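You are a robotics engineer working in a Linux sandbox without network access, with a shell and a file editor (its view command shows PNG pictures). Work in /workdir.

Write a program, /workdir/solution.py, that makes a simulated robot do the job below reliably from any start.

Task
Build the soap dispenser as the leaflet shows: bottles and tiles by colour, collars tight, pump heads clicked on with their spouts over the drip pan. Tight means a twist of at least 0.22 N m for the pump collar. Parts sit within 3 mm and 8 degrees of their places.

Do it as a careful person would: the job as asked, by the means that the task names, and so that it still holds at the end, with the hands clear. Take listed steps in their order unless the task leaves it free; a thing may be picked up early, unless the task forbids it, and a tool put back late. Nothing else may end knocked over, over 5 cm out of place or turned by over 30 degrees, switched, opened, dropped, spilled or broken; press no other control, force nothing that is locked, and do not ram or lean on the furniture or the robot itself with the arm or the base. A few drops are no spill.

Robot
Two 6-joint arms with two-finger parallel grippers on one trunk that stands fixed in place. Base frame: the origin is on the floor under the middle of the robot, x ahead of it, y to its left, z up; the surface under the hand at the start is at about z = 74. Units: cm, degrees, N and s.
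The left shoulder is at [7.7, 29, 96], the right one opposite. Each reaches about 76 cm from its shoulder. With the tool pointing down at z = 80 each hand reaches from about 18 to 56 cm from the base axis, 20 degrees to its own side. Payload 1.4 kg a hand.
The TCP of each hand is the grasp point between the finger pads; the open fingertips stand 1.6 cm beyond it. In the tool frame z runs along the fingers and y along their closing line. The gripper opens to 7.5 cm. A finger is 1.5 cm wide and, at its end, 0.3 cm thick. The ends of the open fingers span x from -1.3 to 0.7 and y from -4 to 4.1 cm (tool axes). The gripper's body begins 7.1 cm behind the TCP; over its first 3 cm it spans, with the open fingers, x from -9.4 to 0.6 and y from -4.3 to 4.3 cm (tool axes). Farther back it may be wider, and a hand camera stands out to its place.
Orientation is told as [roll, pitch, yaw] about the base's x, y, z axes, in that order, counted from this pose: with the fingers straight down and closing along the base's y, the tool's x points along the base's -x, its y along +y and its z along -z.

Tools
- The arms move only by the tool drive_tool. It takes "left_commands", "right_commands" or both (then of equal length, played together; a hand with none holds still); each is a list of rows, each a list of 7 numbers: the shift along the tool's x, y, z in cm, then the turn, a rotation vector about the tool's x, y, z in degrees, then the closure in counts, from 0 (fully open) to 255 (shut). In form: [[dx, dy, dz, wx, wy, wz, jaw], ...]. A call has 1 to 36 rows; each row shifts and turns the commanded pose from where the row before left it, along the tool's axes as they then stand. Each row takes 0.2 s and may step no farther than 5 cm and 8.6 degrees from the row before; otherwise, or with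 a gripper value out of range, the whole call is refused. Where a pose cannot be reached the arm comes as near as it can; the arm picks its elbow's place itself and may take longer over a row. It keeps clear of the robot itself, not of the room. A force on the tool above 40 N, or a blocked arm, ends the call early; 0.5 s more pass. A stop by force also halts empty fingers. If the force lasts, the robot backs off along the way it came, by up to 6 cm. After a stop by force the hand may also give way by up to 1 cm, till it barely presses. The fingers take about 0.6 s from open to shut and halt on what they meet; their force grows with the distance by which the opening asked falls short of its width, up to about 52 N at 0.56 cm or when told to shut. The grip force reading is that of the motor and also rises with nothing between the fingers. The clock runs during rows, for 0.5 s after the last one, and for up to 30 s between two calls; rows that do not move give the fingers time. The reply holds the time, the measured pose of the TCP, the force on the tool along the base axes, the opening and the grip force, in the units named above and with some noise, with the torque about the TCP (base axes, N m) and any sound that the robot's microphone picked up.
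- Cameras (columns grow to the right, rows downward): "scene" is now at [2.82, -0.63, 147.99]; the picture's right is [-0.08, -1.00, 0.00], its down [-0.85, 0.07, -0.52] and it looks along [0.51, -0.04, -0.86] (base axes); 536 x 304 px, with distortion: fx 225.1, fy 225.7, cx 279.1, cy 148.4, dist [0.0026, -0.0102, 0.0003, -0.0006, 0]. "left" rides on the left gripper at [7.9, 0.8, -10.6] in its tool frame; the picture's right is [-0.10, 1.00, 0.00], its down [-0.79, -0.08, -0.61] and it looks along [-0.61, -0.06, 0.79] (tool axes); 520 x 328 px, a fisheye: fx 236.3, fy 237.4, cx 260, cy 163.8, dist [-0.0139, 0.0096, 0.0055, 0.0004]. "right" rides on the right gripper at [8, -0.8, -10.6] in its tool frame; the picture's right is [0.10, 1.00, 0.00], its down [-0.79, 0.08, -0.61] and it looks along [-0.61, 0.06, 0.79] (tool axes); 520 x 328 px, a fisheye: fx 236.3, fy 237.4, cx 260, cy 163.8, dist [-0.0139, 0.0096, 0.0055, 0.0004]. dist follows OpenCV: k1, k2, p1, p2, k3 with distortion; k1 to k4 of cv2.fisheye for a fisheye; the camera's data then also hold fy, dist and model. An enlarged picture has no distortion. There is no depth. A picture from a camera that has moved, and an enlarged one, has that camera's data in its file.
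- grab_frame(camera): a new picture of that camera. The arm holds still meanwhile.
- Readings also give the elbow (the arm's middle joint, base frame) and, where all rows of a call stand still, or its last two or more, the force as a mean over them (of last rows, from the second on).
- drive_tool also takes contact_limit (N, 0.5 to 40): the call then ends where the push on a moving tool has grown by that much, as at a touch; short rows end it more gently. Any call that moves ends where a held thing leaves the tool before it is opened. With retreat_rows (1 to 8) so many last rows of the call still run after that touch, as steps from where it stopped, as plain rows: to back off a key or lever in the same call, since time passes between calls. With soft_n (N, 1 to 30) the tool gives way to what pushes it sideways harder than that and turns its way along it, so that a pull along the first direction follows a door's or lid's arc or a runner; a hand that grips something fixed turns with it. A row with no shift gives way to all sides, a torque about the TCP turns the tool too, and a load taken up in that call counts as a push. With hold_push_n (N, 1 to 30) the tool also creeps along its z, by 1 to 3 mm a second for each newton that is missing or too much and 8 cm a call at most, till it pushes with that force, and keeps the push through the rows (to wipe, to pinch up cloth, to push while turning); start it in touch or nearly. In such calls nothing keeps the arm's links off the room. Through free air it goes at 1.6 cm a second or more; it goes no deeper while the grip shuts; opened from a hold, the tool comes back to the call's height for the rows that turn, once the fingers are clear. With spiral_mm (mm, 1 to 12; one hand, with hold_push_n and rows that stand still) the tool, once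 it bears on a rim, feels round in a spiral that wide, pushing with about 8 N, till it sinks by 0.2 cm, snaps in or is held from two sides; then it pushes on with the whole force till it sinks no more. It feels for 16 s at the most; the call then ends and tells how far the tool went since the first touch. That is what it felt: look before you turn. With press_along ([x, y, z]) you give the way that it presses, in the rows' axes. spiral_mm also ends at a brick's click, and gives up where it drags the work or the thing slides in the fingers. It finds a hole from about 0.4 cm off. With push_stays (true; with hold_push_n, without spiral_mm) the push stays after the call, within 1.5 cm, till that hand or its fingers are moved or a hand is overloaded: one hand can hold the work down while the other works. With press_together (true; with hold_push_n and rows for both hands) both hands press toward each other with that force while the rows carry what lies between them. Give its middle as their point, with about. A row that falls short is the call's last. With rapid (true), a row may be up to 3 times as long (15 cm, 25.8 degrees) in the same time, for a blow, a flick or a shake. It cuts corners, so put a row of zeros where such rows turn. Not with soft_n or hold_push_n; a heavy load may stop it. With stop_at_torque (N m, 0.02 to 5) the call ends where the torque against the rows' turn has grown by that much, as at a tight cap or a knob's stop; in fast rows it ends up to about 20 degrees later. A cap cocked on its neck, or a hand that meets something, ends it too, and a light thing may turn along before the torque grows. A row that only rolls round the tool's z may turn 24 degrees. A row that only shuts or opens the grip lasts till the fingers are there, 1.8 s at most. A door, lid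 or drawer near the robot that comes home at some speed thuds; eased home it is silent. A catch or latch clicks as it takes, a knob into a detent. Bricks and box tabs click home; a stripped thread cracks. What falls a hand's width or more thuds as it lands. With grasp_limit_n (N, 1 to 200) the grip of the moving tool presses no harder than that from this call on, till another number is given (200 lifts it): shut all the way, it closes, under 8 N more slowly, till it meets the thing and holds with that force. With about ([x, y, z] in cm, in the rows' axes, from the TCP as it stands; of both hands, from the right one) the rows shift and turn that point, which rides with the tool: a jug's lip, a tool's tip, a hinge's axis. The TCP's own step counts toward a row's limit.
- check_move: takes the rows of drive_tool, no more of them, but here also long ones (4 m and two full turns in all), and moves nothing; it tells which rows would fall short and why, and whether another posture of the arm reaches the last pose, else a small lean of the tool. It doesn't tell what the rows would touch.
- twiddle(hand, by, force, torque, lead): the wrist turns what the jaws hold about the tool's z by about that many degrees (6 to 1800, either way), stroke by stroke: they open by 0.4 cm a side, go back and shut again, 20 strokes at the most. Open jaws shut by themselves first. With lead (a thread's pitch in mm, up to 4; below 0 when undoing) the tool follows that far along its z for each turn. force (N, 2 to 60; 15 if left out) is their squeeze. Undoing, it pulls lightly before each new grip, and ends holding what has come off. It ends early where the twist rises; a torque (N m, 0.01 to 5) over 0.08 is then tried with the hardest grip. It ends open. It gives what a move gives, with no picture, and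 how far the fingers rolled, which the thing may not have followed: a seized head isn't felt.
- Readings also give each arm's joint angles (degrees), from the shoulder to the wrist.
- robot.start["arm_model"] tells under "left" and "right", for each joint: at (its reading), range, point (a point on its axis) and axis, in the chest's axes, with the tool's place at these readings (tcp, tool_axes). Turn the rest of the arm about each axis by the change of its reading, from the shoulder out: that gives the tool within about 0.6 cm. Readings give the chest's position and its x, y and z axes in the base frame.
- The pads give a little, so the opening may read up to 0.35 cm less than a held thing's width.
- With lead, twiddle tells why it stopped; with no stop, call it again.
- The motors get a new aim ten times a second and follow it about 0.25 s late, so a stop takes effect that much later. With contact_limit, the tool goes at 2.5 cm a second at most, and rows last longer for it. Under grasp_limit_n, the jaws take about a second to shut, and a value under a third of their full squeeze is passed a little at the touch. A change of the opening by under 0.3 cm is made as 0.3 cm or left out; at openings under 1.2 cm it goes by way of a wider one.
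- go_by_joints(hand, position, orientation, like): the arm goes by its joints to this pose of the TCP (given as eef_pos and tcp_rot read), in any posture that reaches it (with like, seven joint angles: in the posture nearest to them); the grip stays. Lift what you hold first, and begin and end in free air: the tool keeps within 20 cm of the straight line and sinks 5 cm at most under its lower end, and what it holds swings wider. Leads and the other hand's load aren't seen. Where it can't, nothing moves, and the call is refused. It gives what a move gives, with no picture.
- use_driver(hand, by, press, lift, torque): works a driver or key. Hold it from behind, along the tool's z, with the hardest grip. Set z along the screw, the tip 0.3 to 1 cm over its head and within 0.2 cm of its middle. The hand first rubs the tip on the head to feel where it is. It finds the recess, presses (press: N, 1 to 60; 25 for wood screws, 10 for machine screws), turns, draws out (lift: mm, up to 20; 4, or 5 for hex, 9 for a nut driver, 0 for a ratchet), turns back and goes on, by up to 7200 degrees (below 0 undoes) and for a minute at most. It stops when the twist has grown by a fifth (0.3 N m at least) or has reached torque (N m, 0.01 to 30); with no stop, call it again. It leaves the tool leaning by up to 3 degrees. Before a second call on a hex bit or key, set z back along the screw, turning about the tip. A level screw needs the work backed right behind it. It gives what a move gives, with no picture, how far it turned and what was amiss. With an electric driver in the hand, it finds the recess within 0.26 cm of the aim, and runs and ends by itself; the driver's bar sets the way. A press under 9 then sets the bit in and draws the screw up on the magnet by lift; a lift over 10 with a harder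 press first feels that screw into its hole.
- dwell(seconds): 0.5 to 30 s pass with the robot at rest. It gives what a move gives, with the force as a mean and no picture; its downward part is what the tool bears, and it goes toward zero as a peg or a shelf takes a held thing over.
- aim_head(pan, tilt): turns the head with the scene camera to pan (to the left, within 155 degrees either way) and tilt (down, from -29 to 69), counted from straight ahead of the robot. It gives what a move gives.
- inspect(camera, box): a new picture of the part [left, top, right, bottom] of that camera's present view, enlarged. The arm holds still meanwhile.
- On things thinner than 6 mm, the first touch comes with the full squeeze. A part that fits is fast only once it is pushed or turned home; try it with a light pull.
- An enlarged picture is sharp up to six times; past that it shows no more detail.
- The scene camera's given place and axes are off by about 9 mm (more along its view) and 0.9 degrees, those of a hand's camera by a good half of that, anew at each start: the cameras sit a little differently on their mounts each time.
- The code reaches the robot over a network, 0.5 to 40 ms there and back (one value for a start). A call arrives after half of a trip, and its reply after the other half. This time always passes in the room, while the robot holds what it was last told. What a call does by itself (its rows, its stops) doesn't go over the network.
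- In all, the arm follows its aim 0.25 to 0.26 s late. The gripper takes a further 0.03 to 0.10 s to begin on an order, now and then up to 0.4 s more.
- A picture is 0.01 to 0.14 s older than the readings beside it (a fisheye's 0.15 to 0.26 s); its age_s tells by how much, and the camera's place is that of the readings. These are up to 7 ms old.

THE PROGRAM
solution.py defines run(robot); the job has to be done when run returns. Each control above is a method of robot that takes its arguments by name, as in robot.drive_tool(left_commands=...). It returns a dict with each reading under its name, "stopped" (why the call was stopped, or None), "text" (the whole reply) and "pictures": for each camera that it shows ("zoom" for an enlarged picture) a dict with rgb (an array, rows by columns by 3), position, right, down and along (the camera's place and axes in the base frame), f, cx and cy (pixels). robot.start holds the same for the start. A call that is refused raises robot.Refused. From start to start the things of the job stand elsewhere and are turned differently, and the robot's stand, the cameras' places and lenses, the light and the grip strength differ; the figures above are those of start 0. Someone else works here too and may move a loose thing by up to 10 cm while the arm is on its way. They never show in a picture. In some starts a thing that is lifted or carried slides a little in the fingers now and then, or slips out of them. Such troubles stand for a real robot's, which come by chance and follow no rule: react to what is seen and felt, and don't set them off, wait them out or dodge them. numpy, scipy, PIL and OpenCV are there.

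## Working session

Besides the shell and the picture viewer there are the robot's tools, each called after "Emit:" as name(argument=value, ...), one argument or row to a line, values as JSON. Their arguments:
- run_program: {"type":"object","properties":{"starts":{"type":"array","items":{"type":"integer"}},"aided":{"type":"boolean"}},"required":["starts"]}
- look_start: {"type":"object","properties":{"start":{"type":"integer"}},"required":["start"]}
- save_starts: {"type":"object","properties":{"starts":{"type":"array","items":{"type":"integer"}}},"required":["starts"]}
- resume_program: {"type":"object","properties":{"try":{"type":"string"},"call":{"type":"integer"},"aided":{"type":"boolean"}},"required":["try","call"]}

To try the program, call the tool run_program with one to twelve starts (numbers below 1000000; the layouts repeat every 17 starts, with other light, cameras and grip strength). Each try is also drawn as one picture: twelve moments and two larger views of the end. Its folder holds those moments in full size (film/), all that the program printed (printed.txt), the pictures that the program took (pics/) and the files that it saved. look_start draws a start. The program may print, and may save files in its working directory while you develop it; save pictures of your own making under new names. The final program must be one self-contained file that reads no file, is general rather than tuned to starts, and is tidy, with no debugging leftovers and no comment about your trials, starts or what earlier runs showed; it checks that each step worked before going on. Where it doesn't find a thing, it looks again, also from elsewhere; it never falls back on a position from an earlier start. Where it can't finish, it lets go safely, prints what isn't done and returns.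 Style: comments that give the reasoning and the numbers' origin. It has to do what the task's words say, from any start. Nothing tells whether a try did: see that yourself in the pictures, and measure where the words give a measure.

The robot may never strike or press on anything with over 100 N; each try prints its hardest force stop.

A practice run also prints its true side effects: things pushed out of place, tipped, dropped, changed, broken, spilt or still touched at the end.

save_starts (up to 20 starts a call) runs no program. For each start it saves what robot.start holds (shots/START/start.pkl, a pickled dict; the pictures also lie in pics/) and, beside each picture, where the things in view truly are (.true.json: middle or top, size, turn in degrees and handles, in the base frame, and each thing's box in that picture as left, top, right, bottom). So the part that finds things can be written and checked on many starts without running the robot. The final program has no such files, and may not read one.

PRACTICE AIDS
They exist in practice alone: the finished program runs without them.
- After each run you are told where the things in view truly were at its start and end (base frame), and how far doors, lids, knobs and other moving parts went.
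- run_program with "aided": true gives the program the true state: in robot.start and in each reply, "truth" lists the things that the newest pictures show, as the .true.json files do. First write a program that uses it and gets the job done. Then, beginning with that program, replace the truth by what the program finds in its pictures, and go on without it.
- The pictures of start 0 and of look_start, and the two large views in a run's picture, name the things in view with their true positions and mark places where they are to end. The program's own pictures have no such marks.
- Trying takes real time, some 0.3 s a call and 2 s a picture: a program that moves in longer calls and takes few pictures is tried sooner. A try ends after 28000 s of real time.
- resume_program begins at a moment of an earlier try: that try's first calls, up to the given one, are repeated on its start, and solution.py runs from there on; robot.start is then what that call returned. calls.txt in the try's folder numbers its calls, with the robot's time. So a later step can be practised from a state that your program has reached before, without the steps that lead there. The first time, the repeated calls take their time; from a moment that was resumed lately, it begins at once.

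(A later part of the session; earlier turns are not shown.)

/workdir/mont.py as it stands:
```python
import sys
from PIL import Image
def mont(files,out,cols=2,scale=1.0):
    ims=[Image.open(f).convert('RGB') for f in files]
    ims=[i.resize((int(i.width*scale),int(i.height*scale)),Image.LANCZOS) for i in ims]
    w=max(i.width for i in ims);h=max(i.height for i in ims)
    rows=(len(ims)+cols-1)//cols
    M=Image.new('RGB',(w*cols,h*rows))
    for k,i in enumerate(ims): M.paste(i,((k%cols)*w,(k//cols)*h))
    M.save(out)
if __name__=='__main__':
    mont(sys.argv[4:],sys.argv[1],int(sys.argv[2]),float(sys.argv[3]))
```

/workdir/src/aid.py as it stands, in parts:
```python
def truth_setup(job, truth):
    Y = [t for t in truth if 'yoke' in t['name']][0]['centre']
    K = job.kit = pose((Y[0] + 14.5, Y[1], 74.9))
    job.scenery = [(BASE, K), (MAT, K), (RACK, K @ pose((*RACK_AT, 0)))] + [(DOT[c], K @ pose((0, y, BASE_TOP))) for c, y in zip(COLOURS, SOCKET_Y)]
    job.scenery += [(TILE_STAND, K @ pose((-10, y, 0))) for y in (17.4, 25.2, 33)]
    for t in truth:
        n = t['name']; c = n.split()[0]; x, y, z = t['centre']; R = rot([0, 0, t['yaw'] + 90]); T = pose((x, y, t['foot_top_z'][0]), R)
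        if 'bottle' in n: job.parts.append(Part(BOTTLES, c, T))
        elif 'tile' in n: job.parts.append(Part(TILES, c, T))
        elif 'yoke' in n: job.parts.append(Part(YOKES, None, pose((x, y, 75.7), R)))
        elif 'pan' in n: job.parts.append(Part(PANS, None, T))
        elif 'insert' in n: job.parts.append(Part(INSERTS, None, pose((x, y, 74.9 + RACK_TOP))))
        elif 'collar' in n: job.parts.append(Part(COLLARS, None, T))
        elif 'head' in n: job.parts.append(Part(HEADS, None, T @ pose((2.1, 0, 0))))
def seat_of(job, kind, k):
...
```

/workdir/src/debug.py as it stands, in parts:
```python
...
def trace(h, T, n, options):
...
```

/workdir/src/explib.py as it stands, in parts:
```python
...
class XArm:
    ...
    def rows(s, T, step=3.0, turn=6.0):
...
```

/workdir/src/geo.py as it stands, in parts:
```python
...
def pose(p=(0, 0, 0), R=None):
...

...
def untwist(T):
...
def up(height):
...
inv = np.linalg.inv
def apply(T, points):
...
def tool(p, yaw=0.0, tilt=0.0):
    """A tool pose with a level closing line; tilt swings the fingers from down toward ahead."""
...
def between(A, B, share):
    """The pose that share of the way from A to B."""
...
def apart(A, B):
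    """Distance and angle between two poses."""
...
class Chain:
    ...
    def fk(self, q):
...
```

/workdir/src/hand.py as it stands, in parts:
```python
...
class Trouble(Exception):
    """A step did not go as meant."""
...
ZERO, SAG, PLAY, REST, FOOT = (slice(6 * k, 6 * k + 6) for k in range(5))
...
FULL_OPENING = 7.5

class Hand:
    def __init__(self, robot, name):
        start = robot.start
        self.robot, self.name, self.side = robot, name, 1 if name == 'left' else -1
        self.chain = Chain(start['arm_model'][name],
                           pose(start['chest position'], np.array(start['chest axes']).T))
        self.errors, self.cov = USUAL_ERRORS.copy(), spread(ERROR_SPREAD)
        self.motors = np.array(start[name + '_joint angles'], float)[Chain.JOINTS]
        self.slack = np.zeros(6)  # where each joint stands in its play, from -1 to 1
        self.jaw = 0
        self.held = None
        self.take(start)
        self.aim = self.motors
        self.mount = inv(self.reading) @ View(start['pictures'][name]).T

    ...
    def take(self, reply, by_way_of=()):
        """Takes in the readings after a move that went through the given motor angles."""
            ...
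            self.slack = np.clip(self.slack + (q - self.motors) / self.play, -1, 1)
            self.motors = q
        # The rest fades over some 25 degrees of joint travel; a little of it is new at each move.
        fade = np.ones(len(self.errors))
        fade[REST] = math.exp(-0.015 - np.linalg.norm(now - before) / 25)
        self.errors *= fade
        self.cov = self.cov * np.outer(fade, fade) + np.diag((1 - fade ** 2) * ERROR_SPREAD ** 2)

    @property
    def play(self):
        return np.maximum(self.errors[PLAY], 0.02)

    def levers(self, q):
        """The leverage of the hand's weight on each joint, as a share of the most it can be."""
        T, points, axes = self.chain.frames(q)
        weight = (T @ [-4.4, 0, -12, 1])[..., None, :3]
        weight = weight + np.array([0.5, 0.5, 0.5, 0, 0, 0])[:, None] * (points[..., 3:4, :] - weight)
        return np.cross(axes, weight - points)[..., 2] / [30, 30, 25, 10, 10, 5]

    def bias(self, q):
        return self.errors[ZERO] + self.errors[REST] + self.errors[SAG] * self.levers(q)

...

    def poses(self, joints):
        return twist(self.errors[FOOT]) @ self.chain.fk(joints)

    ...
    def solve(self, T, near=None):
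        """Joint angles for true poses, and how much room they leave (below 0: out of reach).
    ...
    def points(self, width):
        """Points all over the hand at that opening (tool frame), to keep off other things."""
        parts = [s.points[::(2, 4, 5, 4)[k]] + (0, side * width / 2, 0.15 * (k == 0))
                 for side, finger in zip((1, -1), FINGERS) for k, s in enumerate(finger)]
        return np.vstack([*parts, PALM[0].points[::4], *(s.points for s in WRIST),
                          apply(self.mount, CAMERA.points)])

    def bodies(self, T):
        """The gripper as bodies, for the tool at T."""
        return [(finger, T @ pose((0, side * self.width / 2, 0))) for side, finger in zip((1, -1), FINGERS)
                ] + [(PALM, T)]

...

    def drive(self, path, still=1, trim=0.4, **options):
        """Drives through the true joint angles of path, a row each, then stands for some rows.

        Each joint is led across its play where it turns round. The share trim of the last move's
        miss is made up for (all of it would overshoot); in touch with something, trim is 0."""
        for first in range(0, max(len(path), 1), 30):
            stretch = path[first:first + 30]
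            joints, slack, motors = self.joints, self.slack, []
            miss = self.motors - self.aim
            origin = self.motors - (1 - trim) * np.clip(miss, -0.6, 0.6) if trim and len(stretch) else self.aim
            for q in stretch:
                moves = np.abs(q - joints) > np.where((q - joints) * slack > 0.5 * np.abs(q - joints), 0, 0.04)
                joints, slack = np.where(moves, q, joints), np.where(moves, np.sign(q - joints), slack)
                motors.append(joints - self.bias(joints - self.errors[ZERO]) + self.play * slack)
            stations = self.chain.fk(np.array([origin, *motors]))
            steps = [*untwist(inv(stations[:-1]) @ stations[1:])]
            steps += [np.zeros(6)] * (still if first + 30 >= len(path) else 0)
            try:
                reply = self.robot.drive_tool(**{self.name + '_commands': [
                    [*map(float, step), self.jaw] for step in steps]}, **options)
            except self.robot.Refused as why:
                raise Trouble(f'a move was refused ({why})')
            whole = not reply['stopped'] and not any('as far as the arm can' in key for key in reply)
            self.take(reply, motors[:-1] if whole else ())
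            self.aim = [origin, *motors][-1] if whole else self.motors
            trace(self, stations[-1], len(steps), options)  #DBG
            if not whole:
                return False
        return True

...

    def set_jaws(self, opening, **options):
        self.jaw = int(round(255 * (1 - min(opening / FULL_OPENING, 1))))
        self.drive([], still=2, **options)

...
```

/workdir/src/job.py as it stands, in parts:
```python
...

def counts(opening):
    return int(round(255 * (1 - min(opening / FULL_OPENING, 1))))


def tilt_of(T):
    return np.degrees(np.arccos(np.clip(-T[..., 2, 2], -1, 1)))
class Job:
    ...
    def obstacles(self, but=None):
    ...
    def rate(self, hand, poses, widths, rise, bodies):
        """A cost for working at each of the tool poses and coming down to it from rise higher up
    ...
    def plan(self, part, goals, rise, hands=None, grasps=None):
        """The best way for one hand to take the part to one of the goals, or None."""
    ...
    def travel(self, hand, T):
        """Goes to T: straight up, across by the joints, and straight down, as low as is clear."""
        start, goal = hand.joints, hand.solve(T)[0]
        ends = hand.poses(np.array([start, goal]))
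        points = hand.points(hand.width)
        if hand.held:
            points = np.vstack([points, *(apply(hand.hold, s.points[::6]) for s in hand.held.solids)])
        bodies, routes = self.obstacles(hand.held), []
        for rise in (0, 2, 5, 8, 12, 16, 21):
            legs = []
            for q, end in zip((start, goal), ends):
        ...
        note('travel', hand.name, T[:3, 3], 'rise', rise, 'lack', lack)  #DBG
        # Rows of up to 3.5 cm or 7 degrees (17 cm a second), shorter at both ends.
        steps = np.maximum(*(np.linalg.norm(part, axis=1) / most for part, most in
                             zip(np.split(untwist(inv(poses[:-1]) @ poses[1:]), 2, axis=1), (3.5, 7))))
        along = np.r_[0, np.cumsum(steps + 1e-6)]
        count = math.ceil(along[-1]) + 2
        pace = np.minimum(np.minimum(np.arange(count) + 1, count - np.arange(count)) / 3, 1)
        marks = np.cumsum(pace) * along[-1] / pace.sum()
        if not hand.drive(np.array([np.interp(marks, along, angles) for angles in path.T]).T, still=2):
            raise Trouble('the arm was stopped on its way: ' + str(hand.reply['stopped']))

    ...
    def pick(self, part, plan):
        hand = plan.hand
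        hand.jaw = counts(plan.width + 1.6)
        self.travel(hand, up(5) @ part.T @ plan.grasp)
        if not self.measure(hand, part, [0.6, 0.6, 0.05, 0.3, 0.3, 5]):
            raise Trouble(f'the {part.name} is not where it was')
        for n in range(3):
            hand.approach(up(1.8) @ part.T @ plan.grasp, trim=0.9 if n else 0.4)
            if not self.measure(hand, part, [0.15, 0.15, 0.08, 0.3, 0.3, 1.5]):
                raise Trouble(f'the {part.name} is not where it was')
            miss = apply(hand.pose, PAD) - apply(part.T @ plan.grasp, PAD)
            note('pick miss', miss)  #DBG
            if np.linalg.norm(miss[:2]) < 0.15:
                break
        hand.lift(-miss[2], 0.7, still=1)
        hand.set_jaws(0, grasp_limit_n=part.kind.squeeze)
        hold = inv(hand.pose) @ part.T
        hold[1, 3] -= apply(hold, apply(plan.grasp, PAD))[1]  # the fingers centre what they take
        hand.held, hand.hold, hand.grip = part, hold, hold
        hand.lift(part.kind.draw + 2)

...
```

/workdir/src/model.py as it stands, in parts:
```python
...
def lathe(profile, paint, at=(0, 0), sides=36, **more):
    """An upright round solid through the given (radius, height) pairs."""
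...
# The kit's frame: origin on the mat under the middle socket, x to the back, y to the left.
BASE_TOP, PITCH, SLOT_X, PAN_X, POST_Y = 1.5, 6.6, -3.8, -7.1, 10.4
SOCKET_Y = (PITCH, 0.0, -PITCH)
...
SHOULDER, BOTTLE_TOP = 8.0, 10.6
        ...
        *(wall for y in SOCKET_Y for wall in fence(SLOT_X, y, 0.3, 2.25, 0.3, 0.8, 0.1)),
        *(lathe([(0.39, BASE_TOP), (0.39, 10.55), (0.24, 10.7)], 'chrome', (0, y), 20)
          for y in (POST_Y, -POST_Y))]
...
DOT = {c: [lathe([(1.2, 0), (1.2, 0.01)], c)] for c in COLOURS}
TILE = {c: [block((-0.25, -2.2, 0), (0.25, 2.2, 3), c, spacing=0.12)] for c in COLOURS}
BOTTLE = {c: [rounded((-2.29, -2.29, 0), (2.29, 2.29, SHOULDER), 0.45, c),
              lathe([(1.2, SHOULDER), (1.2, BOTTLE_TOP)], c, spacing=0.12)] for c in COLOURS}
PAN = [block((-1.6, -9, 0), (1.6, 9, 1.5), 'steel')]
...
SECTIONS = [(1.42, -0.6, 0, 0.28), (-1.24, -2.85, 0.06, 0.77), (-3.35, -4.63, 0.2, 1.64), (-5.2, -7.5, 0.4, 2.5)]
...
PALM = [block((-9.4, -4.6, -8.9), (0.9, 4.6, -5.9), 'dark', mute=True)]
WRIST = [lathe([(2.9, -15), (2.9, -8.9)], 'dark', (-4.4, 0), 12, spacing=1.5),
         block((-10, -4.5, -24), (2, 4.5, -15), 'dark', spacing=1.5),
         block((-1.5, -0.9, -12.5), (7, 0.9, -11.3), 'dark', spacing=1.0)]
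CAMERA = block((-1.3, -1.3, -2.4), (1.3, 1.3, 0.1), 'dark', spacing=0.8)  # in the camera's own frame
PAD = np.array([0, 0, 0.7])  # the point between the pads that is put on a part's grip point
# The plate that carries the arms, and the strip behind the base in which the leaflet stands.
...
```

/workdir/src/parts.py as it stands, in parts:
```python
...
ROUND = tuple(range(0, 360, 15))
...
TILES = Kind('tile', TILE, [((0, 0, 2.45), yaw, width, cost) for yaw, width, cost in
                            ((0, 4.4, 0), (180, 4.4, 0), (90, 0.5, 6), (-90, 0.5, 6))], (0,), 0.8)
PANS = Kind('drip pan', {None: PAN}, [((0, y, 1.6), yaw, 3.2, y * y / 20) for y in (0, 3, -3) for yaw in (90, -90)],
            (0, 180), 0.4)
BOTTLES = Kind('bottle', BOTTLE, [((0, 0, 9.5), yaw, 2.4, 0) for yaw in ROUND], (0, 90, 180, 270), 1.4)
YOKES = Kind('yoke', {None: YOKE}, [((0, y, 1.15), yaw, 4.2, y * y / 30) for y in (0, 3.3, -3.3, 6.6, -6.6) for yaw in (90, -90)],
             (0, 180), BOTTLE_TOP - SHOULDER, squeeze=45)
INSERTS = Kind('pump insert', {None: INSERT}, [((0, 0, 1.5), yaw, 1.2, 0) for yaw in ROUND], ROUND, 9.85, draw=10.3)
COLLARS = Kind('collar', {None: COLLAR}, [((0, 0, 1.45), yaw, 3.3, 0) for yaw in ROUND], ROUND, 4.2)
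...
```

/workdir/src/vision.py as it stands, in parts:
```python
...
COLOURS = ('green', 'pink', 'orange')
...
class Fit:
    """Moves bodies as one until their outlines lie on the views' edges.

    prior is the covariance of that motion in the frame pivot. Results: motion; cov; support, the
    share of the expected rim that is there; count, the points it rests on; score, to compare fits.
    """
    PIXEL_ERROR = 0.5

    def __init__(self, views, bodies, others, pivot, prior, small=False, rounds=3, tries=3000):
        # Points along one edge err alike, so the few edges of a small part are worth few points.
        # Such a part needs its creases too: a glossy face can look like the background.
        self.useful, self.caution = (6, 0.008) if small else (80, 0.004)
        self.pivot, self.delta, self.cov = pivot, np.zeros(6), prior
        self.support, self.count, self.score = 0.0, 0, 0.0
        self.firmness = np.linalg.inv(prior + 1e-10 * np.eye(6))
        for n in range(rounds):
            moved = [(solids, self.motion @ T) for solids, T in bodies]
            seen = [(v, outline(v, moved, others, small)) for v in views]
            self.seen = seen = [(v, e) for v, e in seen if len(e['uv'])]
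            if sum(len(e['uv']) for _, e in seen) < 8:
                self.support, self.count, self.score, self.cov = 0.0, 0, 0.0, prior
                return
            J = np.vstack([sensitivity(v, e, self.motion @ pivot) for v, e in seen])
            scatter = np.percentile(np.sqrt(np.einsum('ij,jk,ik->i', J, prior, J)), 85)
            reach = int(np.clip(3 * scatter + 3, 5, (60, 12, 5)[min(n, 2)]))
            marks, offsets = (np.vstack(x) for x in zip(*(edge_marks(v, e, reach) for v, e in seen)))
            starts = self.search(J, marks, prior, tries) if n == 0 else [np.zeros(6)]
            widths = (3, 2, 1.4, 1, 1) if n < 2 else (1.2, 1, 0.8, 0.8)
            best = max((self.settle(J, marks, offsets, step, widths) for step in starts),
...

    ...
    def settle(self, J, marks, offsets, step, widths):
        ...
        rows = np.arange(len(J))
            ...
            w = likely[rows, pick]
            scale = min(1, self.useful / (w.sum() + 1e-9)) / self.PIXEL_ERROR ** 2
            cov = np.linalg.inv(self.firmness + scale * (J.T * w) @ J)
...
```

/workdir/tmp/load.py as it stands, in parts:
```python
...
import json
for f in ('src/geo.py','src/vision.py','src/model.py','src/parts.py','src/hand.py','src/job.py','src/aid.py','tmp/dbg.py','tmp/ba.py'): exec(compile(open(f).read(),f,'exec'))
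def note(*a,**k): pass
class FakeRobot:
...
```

View /workdir/tmp/a.png

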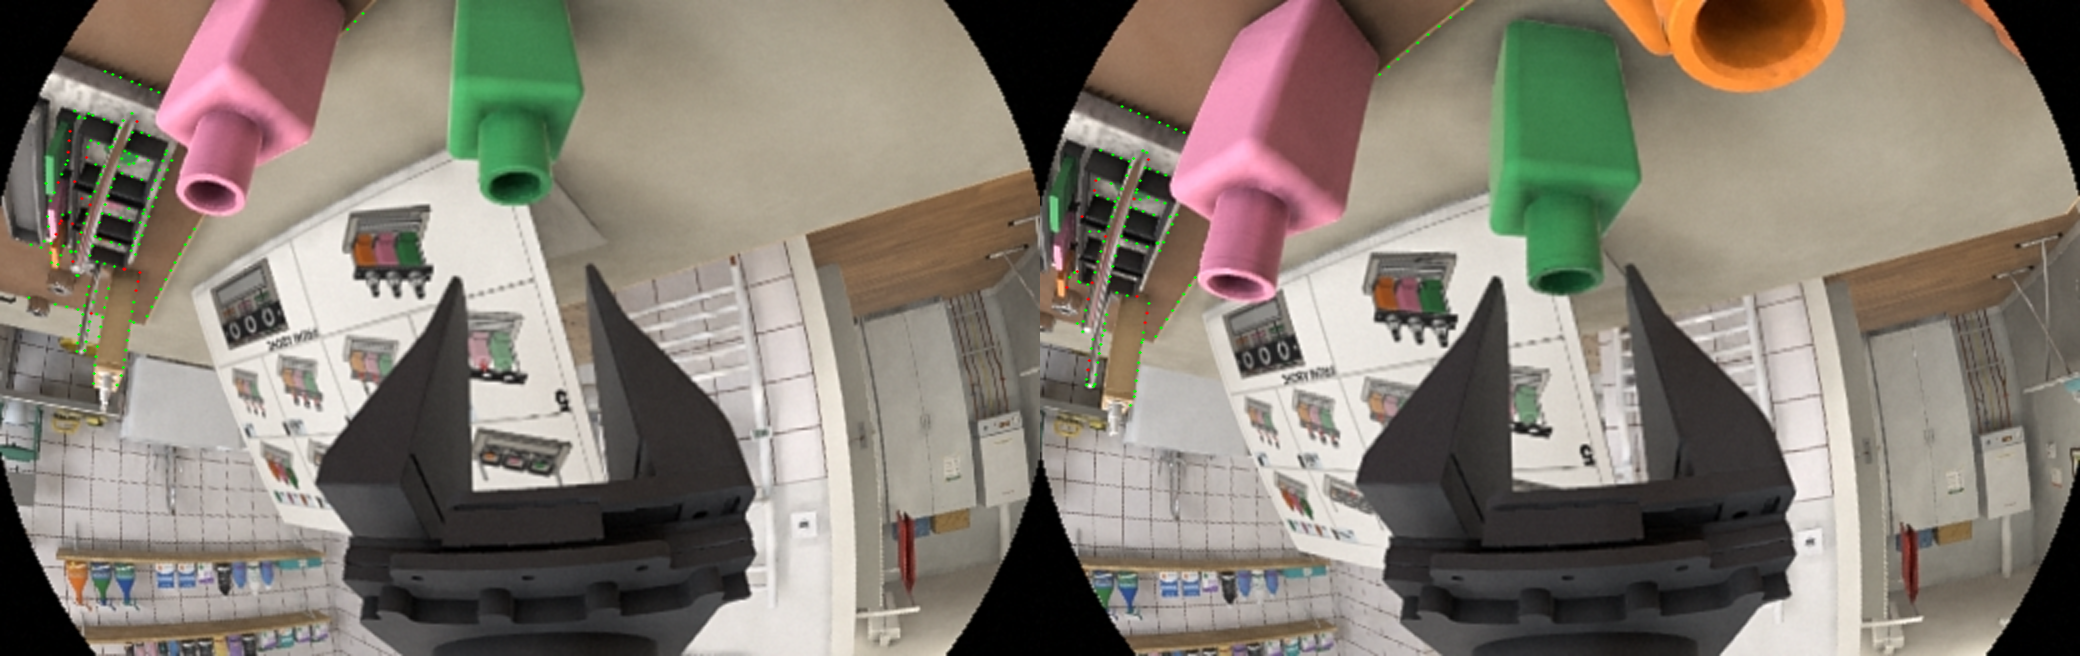

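```bash
cd /workdir && awk '$1>=150 && $1<=166' runs/011_start2/say.txt | grep -v " fit " | cut -c1-125; awk '$1>=222 && $1<=232' runs/011_start2/say.txt | grep -v " fit " | cut -c1-125;  awk '$1>=84 && $1<=94' runs/011_start0/say.txt | grep -v " fit " | cut -c1-125
```

```text
153    > l 13 [40.37 -3.04 81.09] lag [-0.14 -0.06  0.05] [-0.28 -0.12 -0.28] F [ 0.8  -1.24  0.53] M [-0.02  0.01 -0.03] w 3
154    > l 6 [40.36 -3.03 79.56] lag [-0.05 -0.1   0.11] [-0.03  0.03  0.1 ] F [ 1.61 -2.16  0.11] M [ 0.   -0.01  0.  ] w 3.
154 locate left [-0.11 -0.03 -0.18  0.12 -0.01  0.12] sd [0.19 0.2  0.18] [0.01 0.01 0.01] 0.78 928 [f091]
154 align [-0.15 -0.11 -0.08 -0.03  0.03  0.3 ] 
156    > l 6 [40.27 -2.82 79.41] lag [-0.13  0.09 -0.02] [ 0.03 -0.02  0.  ] F [ 2.99 -4.4   0.01] M [0.05 0.04 0.02] w 3.15 
156 locate left [-0.03  0.01 -0.02  0.07 -0.   -0.11] sd [0.07 0.08 0.07] [0.01 0.01 0.01] 0.79 926 [f094]
156 align [-0.14  0.15 -0.07  0.15  0.04 -0.04] 
158    > l 6 [40.52 -3.06 79.54] lag [ 0.13 -0.15  0.09] [-0.09 -0.41 -0.04] F [-0.97  0.35  0.01] M [-0.02 -0.01  0.04] w 3.
158 locate left [ 0.   -0.01  0.01 -0.02 -0.1   0.09] sd [0.08 0.08 0.08] [0.01 0.01 0.01] 0.79 973 [f097]
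158 align [ 0.15 -0.12  0.1   0.04 -0.44  0.04] 
161    > l 6 [40.37 -2.79 79.45] lag [-0.02  0.15 -0.01] [-0.03  0.49  0.06] F [-0.55  0.11 -0.44] M [0.06 0.02 0.02] w 3.15 
161 locate left [ 0.01  0.01 -0.06  0.09 -0.09 -0.02] sd [0.07 0.07 0.06] [0.01 0.01 0.01] 0.79 914 [f100]
161 align [-0.03  0.19 -0.05  0.24  0.42  0.02] 
163    > l 6 [40.49 -3.05 79.48] lag [ 0.08 -0.11  0.02] [-0.02 -0.47  0.  ] F [-0.95  0.27  0.19] M [ 0.04 -0.03  0.  ] w 3.
163 locate left [-0.02  0.   -0.02  0.03 -0.06  0.03] sd [0.06 0.06 0.06] [0.01 0.01 0.01] 0.79 964 [f103]
163 align [ 0.09 -0.09  0.   -0.02 -0.48  0.  ] 
163 TRUTH [('steel drip pan', [40.5, -0.3, 78.0], 90.0, 1)] 
163 CHECKPOINT 166 aligned 
165    > l 6 [40.29 -2.86 78.82] lag [-0.17  0.19  0.38] [0.41 0.37 0.21] F [-1.11 -0.2   6.  ] M [-0.08 -0.01  0.08] w 3.15 
165 felt [ 0.11 -0.11  0.18 -0.38  0.1   0.19] 
165 locate left [ 0.    0.    0.14  0.05 -0.17  0.04] sd [0.26 0.27 0.24] [0.01 0.01 0.01] 0.78 877 [f106]
165 seated [ 0.08 -0.3   0.58 -4.28  0.31  0.29] 
166    > l 2 [40.36 -2.95 78.57] lag [-0.1   0.1   0.09] [0.2  0.28 0.2 ] F [-2.54  2.25  2.11] M [0.09 0.01 0.07] w 3.95 0.1
223    > l 32 [47.44  0.5  89.73] lag [0.04 0.17 0.04] [0.08 0.04 0.06] F [ 3.9  -3.01 -0.25] M [0.02 0.   0.03] w 2.34 29.3 
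225    > l 6 [47.4   0.44 88.14] lag [0.01 0.09 0.02] [ 0.13 -0.04  0.  ] F [ 3.86 -2.89  0.87] M [0.04 0.01 0.01] w 2.34 29.
225 locate left [-0.04 -0.08 -0.05  0.05  0.05 -0.01] sd [0.19 0.19 0.19] [0.01 0.01 0.01] 0.84 779 [f138]
225 align [-0.08  0.09 -0.02  0.47  0.25  0.02] 
227    > l 6 [47.42  0.32 88.26] lag [ 0.01 -0.06  0.13] [ 0.22  0.07 -0.04] F [-3.48  1.73 -0.45] M [0.02 0.03 0.03] w 2.34 
227 locate left [-0.05 -0.02  0.    0.02  0.1  -0.06] sd [0.05 0.05 0.05] [0.01 0.01 0.01] 0.84 776 [f141]
227 align [-0.12 -0.17  0.1  -0.12  0.49  0.23] 
229    > l 6 [47.4   0.46 88.17] lag [-0.01 -0.   -0.  ] [-0.3   0.07  0.05] F [ 1.77 -1.34  1.26] M [0.03 0.03 0.03] w 2.34 
229 locate left [ 0.02 -0.02  0.04 -0.1  -0.03  0.06] sd [0.09 0.09 0.09] [0.01 0.01 0.01] 0.82 777 [f144]
229 align [ 0.01 -0.06  0.04 -0.29  0.03  0.12] 
229 TRUTH [('green refill bottle', [47.5, 6.6, 81.8], -91.0, 0), ('pink refill bottle', [47.6, 0.0, 83.7], 90.0, 0), ('orange
229 CHECKPOINT 228 aligned 
232    > l 9 [47.4   0.52 86.25] lag [-0.01  0.04  0.12] [-0.15  0.03  0.06] F [ 4.48 -3.11  4.75] M [0.22 0.13 0.06] w 2.34 
232 felt [ 0.01 -0.   -0.12  0.4  -0.09  0.18] 
232 locate left [ 0.    0.    0.04  0.02 -0.04  0.03] sd [0.29 0.28 0.29] [0.01 0.01 0.01] 0.78 808 [f147]
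232 seated [-0.07 -0.14 -0.02  0.16  0.34 -0.3 ] 
84    > l 20 [48.32 -4.96 81.98] lag [-0.    0.01 -0.13] [-0.    0.25 -0.26] F [ 6.06 -5.45 -0.37] M [ 0.01  0.01 -0.01] w 4.
86    > l 6 [48.34 -5.   80.69] lag [ 0.12 -0.    0.19] [-0.1  -0.19  0.22] F [-6.05  5.06  0.16] M [ 0.01  0.01 -0.03] w 4.3
86 locate left [-0.    0.1  -0.2   0.23  0.12  0.18] sd [0.21 0.21 0.25] [0.01 0.01 0.01] 0.9 1013 [f035]
86 align [ 0.25  0.11 -0.28  0.16 -2.91  0.04] 
88    > l 6 [48.11 -4.88 80.68] lag [-0.14  0.11 -0.18] [0.35 0.16 0.16] F [ 6.21 -5.93 -0.81] M [0.03 0.   0.03] w 4.31 30.8
88 locate left [-0.07  0.06 -0.04  0.07  0.08  0.11] sd [0.16 0.16 0.18] [0.01 0.01 0.01] 0.85 957 [f038]
88 align [-0.22  0.19 -0.17  0.31  0.34  0.09] 
90    > l 6 [48.31 -5.06 81.06] lag [ 0.08 -0.08  0.2 ] [-0.13 -0.07 -0.28] F [-4.37  3.64  0.24] M [-0.01  0.01  0.01] w 4.3
90 locate left [-0.06 -0.02 -0.    0.02 -0.01 -0.12] sd [0.1  0.11 0.13] [0.01 0.01 0.01] 0.9 1004 [f041]
90 align [-0.   -0.1   0.26 -0.11  0.07 -0.42] 
92    > l 6 [48.31 -4.99 80.85] lag [ 0.05  0.02 -0.07] [-0.04  0.14  0.11] F [ 2.89 -3.23 -0.32] M [ 0.01 -0.02  0.01] w 4.3
92 locate left [-0.02  0.05 -0.15  0.04  0.15  0.03] sd [0.07 0.07 0.08] [0.01 0.01 0.01] 0.91 1028 [f044]
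92 align [ 0.04  0.06 -0.09 -0.06  0.1   0.09] 
92 TRUTH [('green name tile', [48.7, 1.6, 78.0], -90.0, 0), ('pink name tile', [48.8, -5.0, 79.0], -90.0, 2), ('orange name t
92 CHECKPOINT 86 aligned 
94    > l 7 [48.24 -4.92 79.51] lag [-0.08 -0.03  0.09] [-0.05  0.05 -0.03] F [-3.24  2.5   0.91] M [0.01 0.01 0.02] w 4.31 3
94 felt [-0.01  0.07 -0.09 -0.1   0.14  0.06] 
94 locate left [ 0.05 -0.01  0.17 -0.11 -0.13  0.01] sd [0.29 0.29 0.29] [0.01 0.01 0.01] 0.87 1007 [f047]
94 seated [ 0.04  0.05  0.07 -0.2   0.3   0.07] 
```

```bash
cd /workdir && grep "drip pan" runs/011_start2/say.txt | grep " fit " | cut -c1-150 | sed -n '1,4p;15,16p'; rm -f tmp/a.png; python3 mont.py tmp/a.png 2 0.95 $(grep "drip pan" runs/011_start2/say.txt | grep " fit " | sed -n '1p;2p;3p;15p' | sed 's/.*\[\(f[0-9]*\)\]/runs\/011_start2\/\1.jpg/')
```

```text
143 fit drip pan [ 0.04  0.13  0.02  0.    0.01 -0.06] [0.02 0.08 0.05 0.31 0.31 0.14] sup 1.0 score 0.94 207 [f088]
145 fit drip pan [-0.    0.03  0.01  0.01  0.01  0.04] [0.02 0.09 0.06 0.29 0.31 0.13] sup 1.0 score 0.96 218 [f090]
154 fit drip pan [-0.03  0.02 -0.02 -0.02 -0.15 -0.08] [0.06 0.01 0.04 0.39 0.34 0.11] sup 0.85 score 0.56 126 [f092]
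154 fit drip pan [-0.17  0.01  0.04 -0.06  0.27 -0.06] [0.21 0.02 0.1  0.93 0.76 0.12] sup 0.83 score 0.56 120 [f093]
168 fit drip pan [-0.22  0.18  0.26  2.56 -0.07  1.57] [0.05 0.15 0.09 0.89 1.81 0.16] sup 0.85 score 0.46 137 [f110]
```

View /workdir/tmp/a.png

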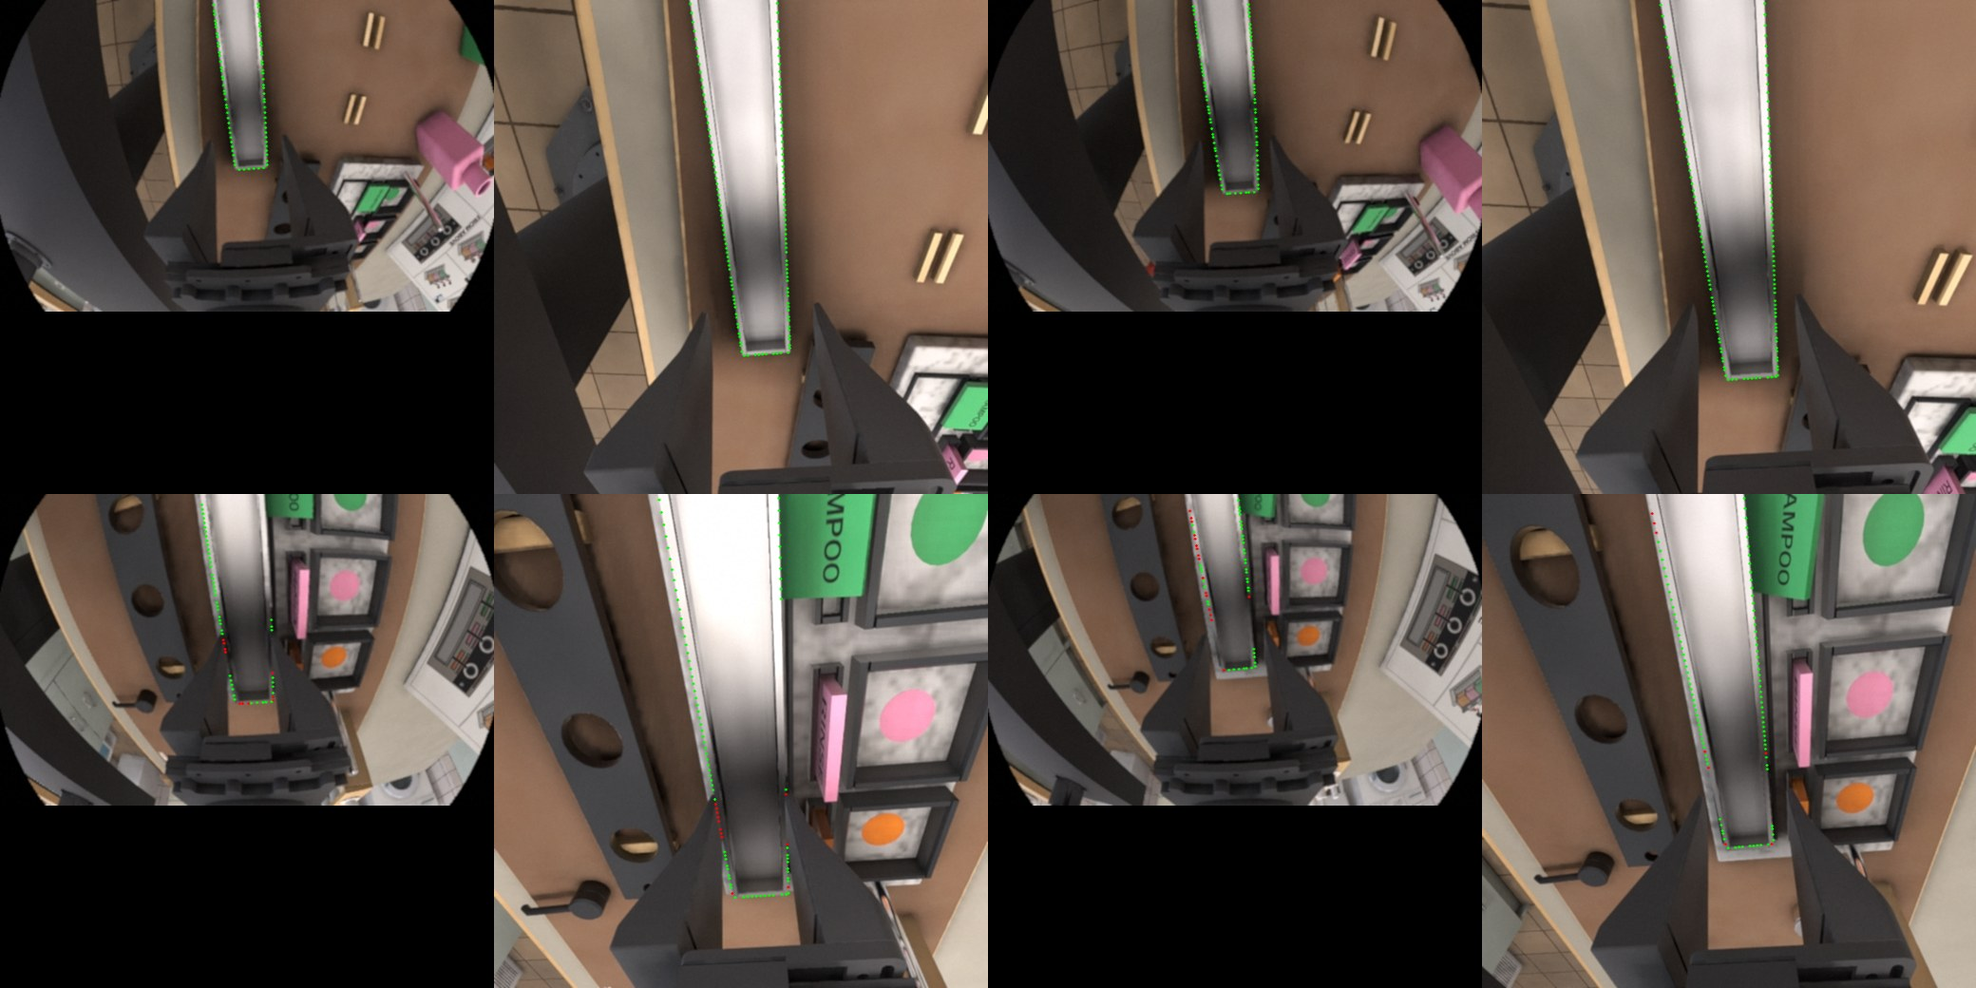

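```bash
cd /workdir && python3 - <<'E'
s=open('src/hand.py').read()
a=s.index("    def drive(self"); b=s.index("    def set_jaws")
s=s[:a]+'''    def drive(self, path, still=1, trim=0.0, **options):
        """Drives through the true joint angles of path, a row each, then stands for some rows.

        Each joint is led across its play where it turns round. The robot makes up for most of
        its last miss by itself; trim is a further share of it, for moves in free air."""
        for first in range(0, max(len(path), 1), 30):
            stretch = path[first:first + 30]
            joints, slack, motors = self.aimed, self.lead, []
            origin = self.aim + trim * np.clip(self.motors - self.aim, -0.6, 0.6) * (len(stretch) > 0)
            for q in stretch:
                moves = np.abs(q - joints) > np.where((q - joints) * slack > 0, 0, 0.04)
                joints, slack = np.where(moves, q, joints), np.where(moves, np.sign(q - joints), slack)
                motors.append(joints - self.bias(joints - self.errors[ZERO]) + self.play * slack)
            stations = self.chain.fk(np.array([origin, *motors]))
            steps = [*untwist(inv(stations[:-1]) @ stations[1:])]
            steps += [np.zeros(6)] * (still if first + 30 >= len(path) else 0)
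            try:
                reply = self.robot.drive_tool(**{self.name + '_commands': [
                    [*map(float, step), self.jaw] for step in steps]}, **options)
            except self.robot.Refused as why:
                raise Trouble(f'a move was refused ({why})')
            whole = not reply['stopped'] and not any('as far as the arm can' in key for key in reply)
            self.take(reply, motors[:-1] if whole else ())
            self.aim, self.lead = ([origin, *motors][-1], slack) if whole else (self.motors, self.slack)
            trace(self, stations[-1], len(steps), options)  #DBG
            if not whole:
                return False
        return True

    def line(self, T, pace=2.5):
        """Joint angles along the straight way to T, about pace cm or twice as many degrees apart."""
        start = self.poses(self.aimed)
        distance, angle = apart(start, T)
        count = max(1, math.ceil(max(distance, angle / 2) / pace))
        path, room = self.solve(np.array([between(start, T, k / count) for k in range(1, count + 1)]),
                                np.tile(self.joints, (count, 1)))
        if room.min() < -1.5:
            raise Trouble('a pose is out of reach')
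        return path

    def move(self, T, pace=2.5, **options):
        return self.drive(self.line(T, pace), **options)

    def lift(self, height, pace=1.0, still=2, **options):
        """Moves straight up (or down) from where the hand is aimed."""
        return self.move(up(height) @ self.poses(self.aimed), pace, still=still, **options)

    def approach(self, T):
        """Comes down to T from 1.2 cm above with a run-up in every joint, so that friction and
        play always stand the same way, and as they will on the way farther down."""
        path = self.line(up(1.2) @ T)
        down = self.solve(np.array([up(h) @ T for h in (1.2, 0.7, 0.3, 0)]), np.tile(path[-1], (4, 1)))[0]
        travel = down[0] - down[-1]
        run_up = np.maximum([0.6, 0.6, 0.6, 0.8, 1.0, 1.5] - np.abs(travel), 0) * np.where(travel > -0.02, 1, -1)
        if not self.drive([*path[:-1], *(down + np.outer([1, 0.5, 0.15, 0], run_up))], still=2, trim=0.15):
            raise Trouble('the arm was stopped: ' + str(self.reply['stopped']))

'''+s[b:]
s=s.replace("        self.aim = self.motors\n","        self.aim, self.lead = self.motors, self.slack  # the same two, as last commanded\n")
s=s.replace('''    def poses(self, joints):''','''    @property
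    def aimed(self):
        """The joints' true angles if they followed their command exactly."""
        return self.aim + self.bias(self.aim) - self.play * self.lead

    def poses(self, joints):''')
a=s.index("        parts = [s.points[::(2"); b=s.index("    def bodies(self, T)")
s=s[:a]+'''        return np.vstack([*(FINGER_SKIN * (1, side, 1) + (0, side * width / 2, 0) for side in (1, -1)),
                          BODY_SKIN, apply(self.mount, CAMERA.points)])

'''+s[b:]
s=s.replace('''        self.jaw = int(round(255 * (1 - min(opening / FULL_OPENING, 1))))''','''        self.jaw = counts(opening)''')
s=s.replace('''class Hand:''','''def counts(opening):
    return int(round(255 * (1 - min(opening / FULL_OPENING, 1))))


class Hand:''')
open('src/hand.py','w').write(s)

s=open('src/job.py').read()
s=s.replace('''def counts(opening):
    return int(round(255 * (1 - min(opening / FULL_OPENING, 1))))


''','')
s=s.replace("start, goal = hand.joints,","start, goal = hand.aimed,").replace("path.T]).T, still=2)","path.T]).T, still=2, trim=0.2)")
s=s.replace(", trim=0.9 if n else 0.4","")
s=s.replace("[0.6, 0.6, 0.05, 0.3, 0.3, 5]","[0.6, 0.6, 0.2, 0.4, 0.4, 5]").replace("[0.15, 0.15, 0.08, 0.3, 0.3, 1.5]","[0.15, 0.15, 0.12, 0.3, 0.3, 1.5]")
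s=s.replace("hand.lift(-miss[2], 0.7, still=1)","hand.move(part.T @ plan.grasp, 0.7)")
open('src/job.py','w').write(s)

s=open('src/vision.py').read()
s=s.replace("""        # Points along one edge err alike, so the few edges of a small part are worth few points.
        # Such a part needs its creases too: a glossy face can look like the background.
        self.useful, self.caution = (6, 0.008) if small else (80, 0.004)
""","""        # A small part needs its creases too, as a glossy face can look like the background.
        self.caution = 0.008 if small else 0.004
""")
s=s.replace("scale = min(1, self.useful / (w.sum() + 1e-9)) / self.PIXEL_ERROR ** 2","scale = 1 / self.PIXEL_ERROR ** 2")
s=s.replace("    PIXEL_ERROR = 0.5\n","    PIXEL_ERROR = 2.0  # an edge is good to half a pixel, but the 16 or so points along it err alike\n")
open('src/vision.py','w').write(s)

s=open('src/model.py').read()
s=s.replace("BASE_TOP, PITCH, SLOT_X, PAN_X, POST_Y = 1.5,","BASE_TOP, PITCH, SLOT_X, PAN_X, POST_Y = 1.55,")
s=s.replace("(0.39, 10.55), (0.24, 10.7)","(0.39, 10.6), (0.24, 10.75)")
s=s.replace("(0.25, 2.2, 3), c","(0.25, 2.2, 2.97), c")
s=s.replace("(2.29, 2.29, SHOULDER), 0.45, c)","(2.29, 2.29, SHOULDER - 0.03), 0.5, c)").replace("lathe([(1.2, SHOULDER), (1.2, BOTTLE_TOP)], c","lathe([(1.24, SHOULDER - 0.03), (1.24, BOTTLE_TOP - 0.03)], c")
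s=s.replace("""PAD = np.array""","""# Points over the hand's surface, too dense for a post to slip between them.
FINGER_SKIN = np.array([(x, y, z) for z in np.arange(1.55, -6.7, -0.5)
                        for back, inner, outer in [[np.interp(-z, -np.array(SECTIONS)[:, 0], column)
                                                    for column in np.array(SECTIONS)[:, 1:].T]]
                        for x in np.linspace(back, 0.63, int((1.8 - back) / 0.6))
                        for y in ((inner, (inner + outer) / 2, outer) if x == back else (outer,))])
BODY_SKIN = np.vstack([[(x, y, -5.9 if abs(y) < 2 else -5.0) for x in np.linspace(-9.4, 0.9, 18) for y in np.linspace(-4.6, 4.6, 16)],
                       PALM[0].points[::4], *(s.points for s in WRIST)])
PAD = np.array""")
open('src/model.py','w').write(s)
s=open('src/parts.py').read()
s=s.replace("[((0, y, 1.6), yaw, 3.2, y * y / 20) for y in (0, 3, -3) for yaw in (90, -90)]","[((0, -side * y, 1.6), side * 90, 3.2, cost) for y, cost in ((2.5, 0), (0, 2), (5, 2)) for side in (1, -1)]")
s=s.replace("[((0, y, 1.15), yaw, 4.2, y * y / 30) for y in (0, 3.3, -3.3, 6.6, -6.6) for yaw in (90, -90)]","[((0, -side * y, 1.15), side * 90, 4.2, cost) for y, cost in ((3.3, 0), (0, 1), (6.6, 2)) for side in (1, -1)]")
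s=s.replace("yaw, 2.4, 0) for yaw in ROUND], (0, 90","yaw, 2.5, 0) for yaw in ROUND], (0, 90")
open('src/parts.py','w').write(s)
E
sed -i 's/75\.7), R/75.8), R/' src/aid.py
python3 - <<'E'
exec(open('/workdir/tmp/load.py').read())
print(FINGER_SKIN.shape,BODY_SKIN.shape)
E
cat tmp/t15.py; time python3 tmp/t15.py 2>&1 | tail -20
```

```text
(194, 3) (574, 3)
exec(open('tmp/load.py').read())
for st in map(int,sys.argv[1:]):
    r=FakeRobot(st); job=Job(r); truth_setup(job,r.truth); t=time.time(); out=[]
    for kind in (TILES,PANS,BOTTLES,YOKES,INSERTS,COLLARS,HEADS):
        ps=[p for p in job.parts if p.kind is kind]
        if kind not in(TILES,BOTTLES): ps.sort(key=lambda p:-p.T[1,3])
        for k,p in enumerate(ps):
            if p.colour: k=COLOURS.index(p.colour)
            S=seat_of(job,kind,k); pl=job.plan(p,[S@spin(a) for a in kind.turns],kind.entry)
            if pl:
                T=pl.goal@pl.grasp; out.append(f'{kind.name.split()[-1][:3]}{k}:{pl.hand.name[0]} t{tilt_of(T):.0f} y{math.degrees(math.atan2(-T[0,1],T[1,1])):.0f} c{pl.cost:.0f}')
            else: out.append(f'{kind.name.split()[-1][:3]}{k}:NONE')
            p.T=S
    print(st,job.kit[:2,3],' | '.join(out),round(time.time()-t))
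real	0m0.412s
user	0m0.359s
sys	0m0.052s
```

```bash
cd /workdir && (time python3 tmp/t15.py 2 16 10 > tmp/o1.txt 2>&1 &) ; cat > tmp/t20.py <<'E'
exec(open('tmp/load.py').read())
for st in map(int,sys.argv[1:]):
    r=FakeRobot(st); job=Job(r); truth_setup(job,r.truth)
    for kind in (TILES,PANS,BOTTLES,YOKES,INSERTS):
        ps=[p for p in job.parts if p.kind is kind]
        for k,p in enumerate(ps): p.T=seat_of(job,kind,COLOURS.index(p.colour) if p.colour else k)
    Y=np.arange(-150,151,10)
    for k in range(3):
      for h in job.hands:
        s=''
        for t in (0,10,20,28,35,42,48):
            P=np.array([seat_of(job,COLLARS,k)@tool((0,0,1.45),y,t)@pose(-PAD) for y in Y])
            ok=Y[np.isfinite(job.rate(h,P,np.full(len(Y),4.1),0.5,job.obstacles()))]
            s+=f' t{t}:'+(f'{ok.min()}..{ok.max()}({len(ok)})' if len(ok) else '-')
        print(st,k,h.name[0],s)
E
python3 tmp/t20.py 2 16 10; sleep 20; cat tmp/o1.txt; ls runs/011_start2/ck*
```

```text
2 0 l  t0:-140..90(11) t10:-130..80(22) t20:-120..70(20) t28:-110..60(18) t35:-110..60(18) t42:-110..60(18) t48:-110..50(17)
2 0 r  t0:- t10:- t20:- t28:-10..90(11) t35:-20..90(12) t42:-20..90(12) t48:-20..70(10)
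2 1 l  t0:-140..80(3) t10:- t20:-110..40(16) t28:-110..40(16) t35:-110..40(16) t42:-100..40(15) t48:-100..40(15)
2 1 r  t0:-80..-70(2) t10:- t20:-40..90(14) t28:-40..90(14) t35:-40..90(14) t42:-40..90(14) t48:-40..90(14)
2 2 l  t0:- t10:- t20:- t28:-90..10(11) t35:-100..20(13) t42:-100..20(13) t48:-100..20(13)
2 2 r  t0:-90..-50(5) t10:-80..90(18) t20:-70..90(17) t28:-60..90(16) t35:-60..90(16) t42:-60..90(16) t48:-50..90(15)
16 0 l  t0:- t10:- t20:-40..0(5) t28:-70..30(11) t35:-80..40(13) t42:-90..50(15) t48:-90..50(15)
16 0 r  t0:- t10:- t20:- t28:- t35:- t42:- t48:20..60(5)
16 1 l  t0:- t10:- t20:- t28:-60..0(7) t35:-70..20(10) t42:-80..30(12) t48:-90..30(13)
16 1 r  t0:- t10:- t20:- t28:- t35:- t42:0..70(8) t48:-10..80(10)
16 2 l  t0:- t10:- t20:- t28:- t35:-60..-10(6) t42:-70..10(9) t48:-80..20(11)
16 2 r  t0:- t10:- t20:- t28:- t35:-10..70(9) t42:-20..80(11) t48:-30..80(12)
10 0 l  t0:-140..70(5) t10:-130..70(21) t20:-120..50(18) t28:-110..40(16) t35:-110..40(16) t42:-110..40(16) t48:-110..40(16)
10 0 r  t0:-80..80(8) t10:-80..90(18) t20:-70..90(17) t28:-60..90(16) t35:-60..90(16) t42:-50..90(15) t48:-50..70(13)
10 1 l  t0:- t10:- t20:-80..-20(7) t28:-110..10(13) t35:-110..20(14) t42:-100..20(13) t48:-100..20(13)
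10 1 r  t0:-90..80(9) t10:-80..90(18) t20:-80..90(18) t28:-70..90(17) t35:-70..90(17) t42:-70..90(17) t48:-60..90(16)
10 2 l  t0:- t10:- t20:- t28:- t35:-90..-20(8) t42:-100..0(11) t48:-100..0(11)
10 2 r  t0:-90..80(9) t10:-90..90(19) t20:-90..90(19) t28:-80..90(18) t35:-80..90(18) t42:-70..90(17) t48:-70..90(17)
runs/011_start2/ck100.pkl
runs/011_start2/ck132.pkl
runs/011_start2/ck140.pkl
runs/011_start2/ck166.pkl
runs/011_start2/ck174.pkl
runs/011_start2/ck200.pkl
runs/011_start2/ck208.pkl
runs/011_start2/ck228.pkl
runs/011_start2/ck236.pkl
runs/011_start2/ck256.pkl
runs/011_start2/ck264.pkl
runs/011_start2/ck281.pkl
runs/011_start2/ck290.pkl
runs/011_start2/ck313.pkl
runs/011_start2/ck32.pkl
runs/011_start2/ck321.pkl
runs/011_start2/ck338.pkl
runs/011_start2/ck346.pkl
runs/011_start2/ck363.pkl
runs/011_start2/ck371.pkl
runs/011_start2/ck58.pkl
runs/011_start2/ck66.pkl
runs/011_start2/ck92.pkl
```

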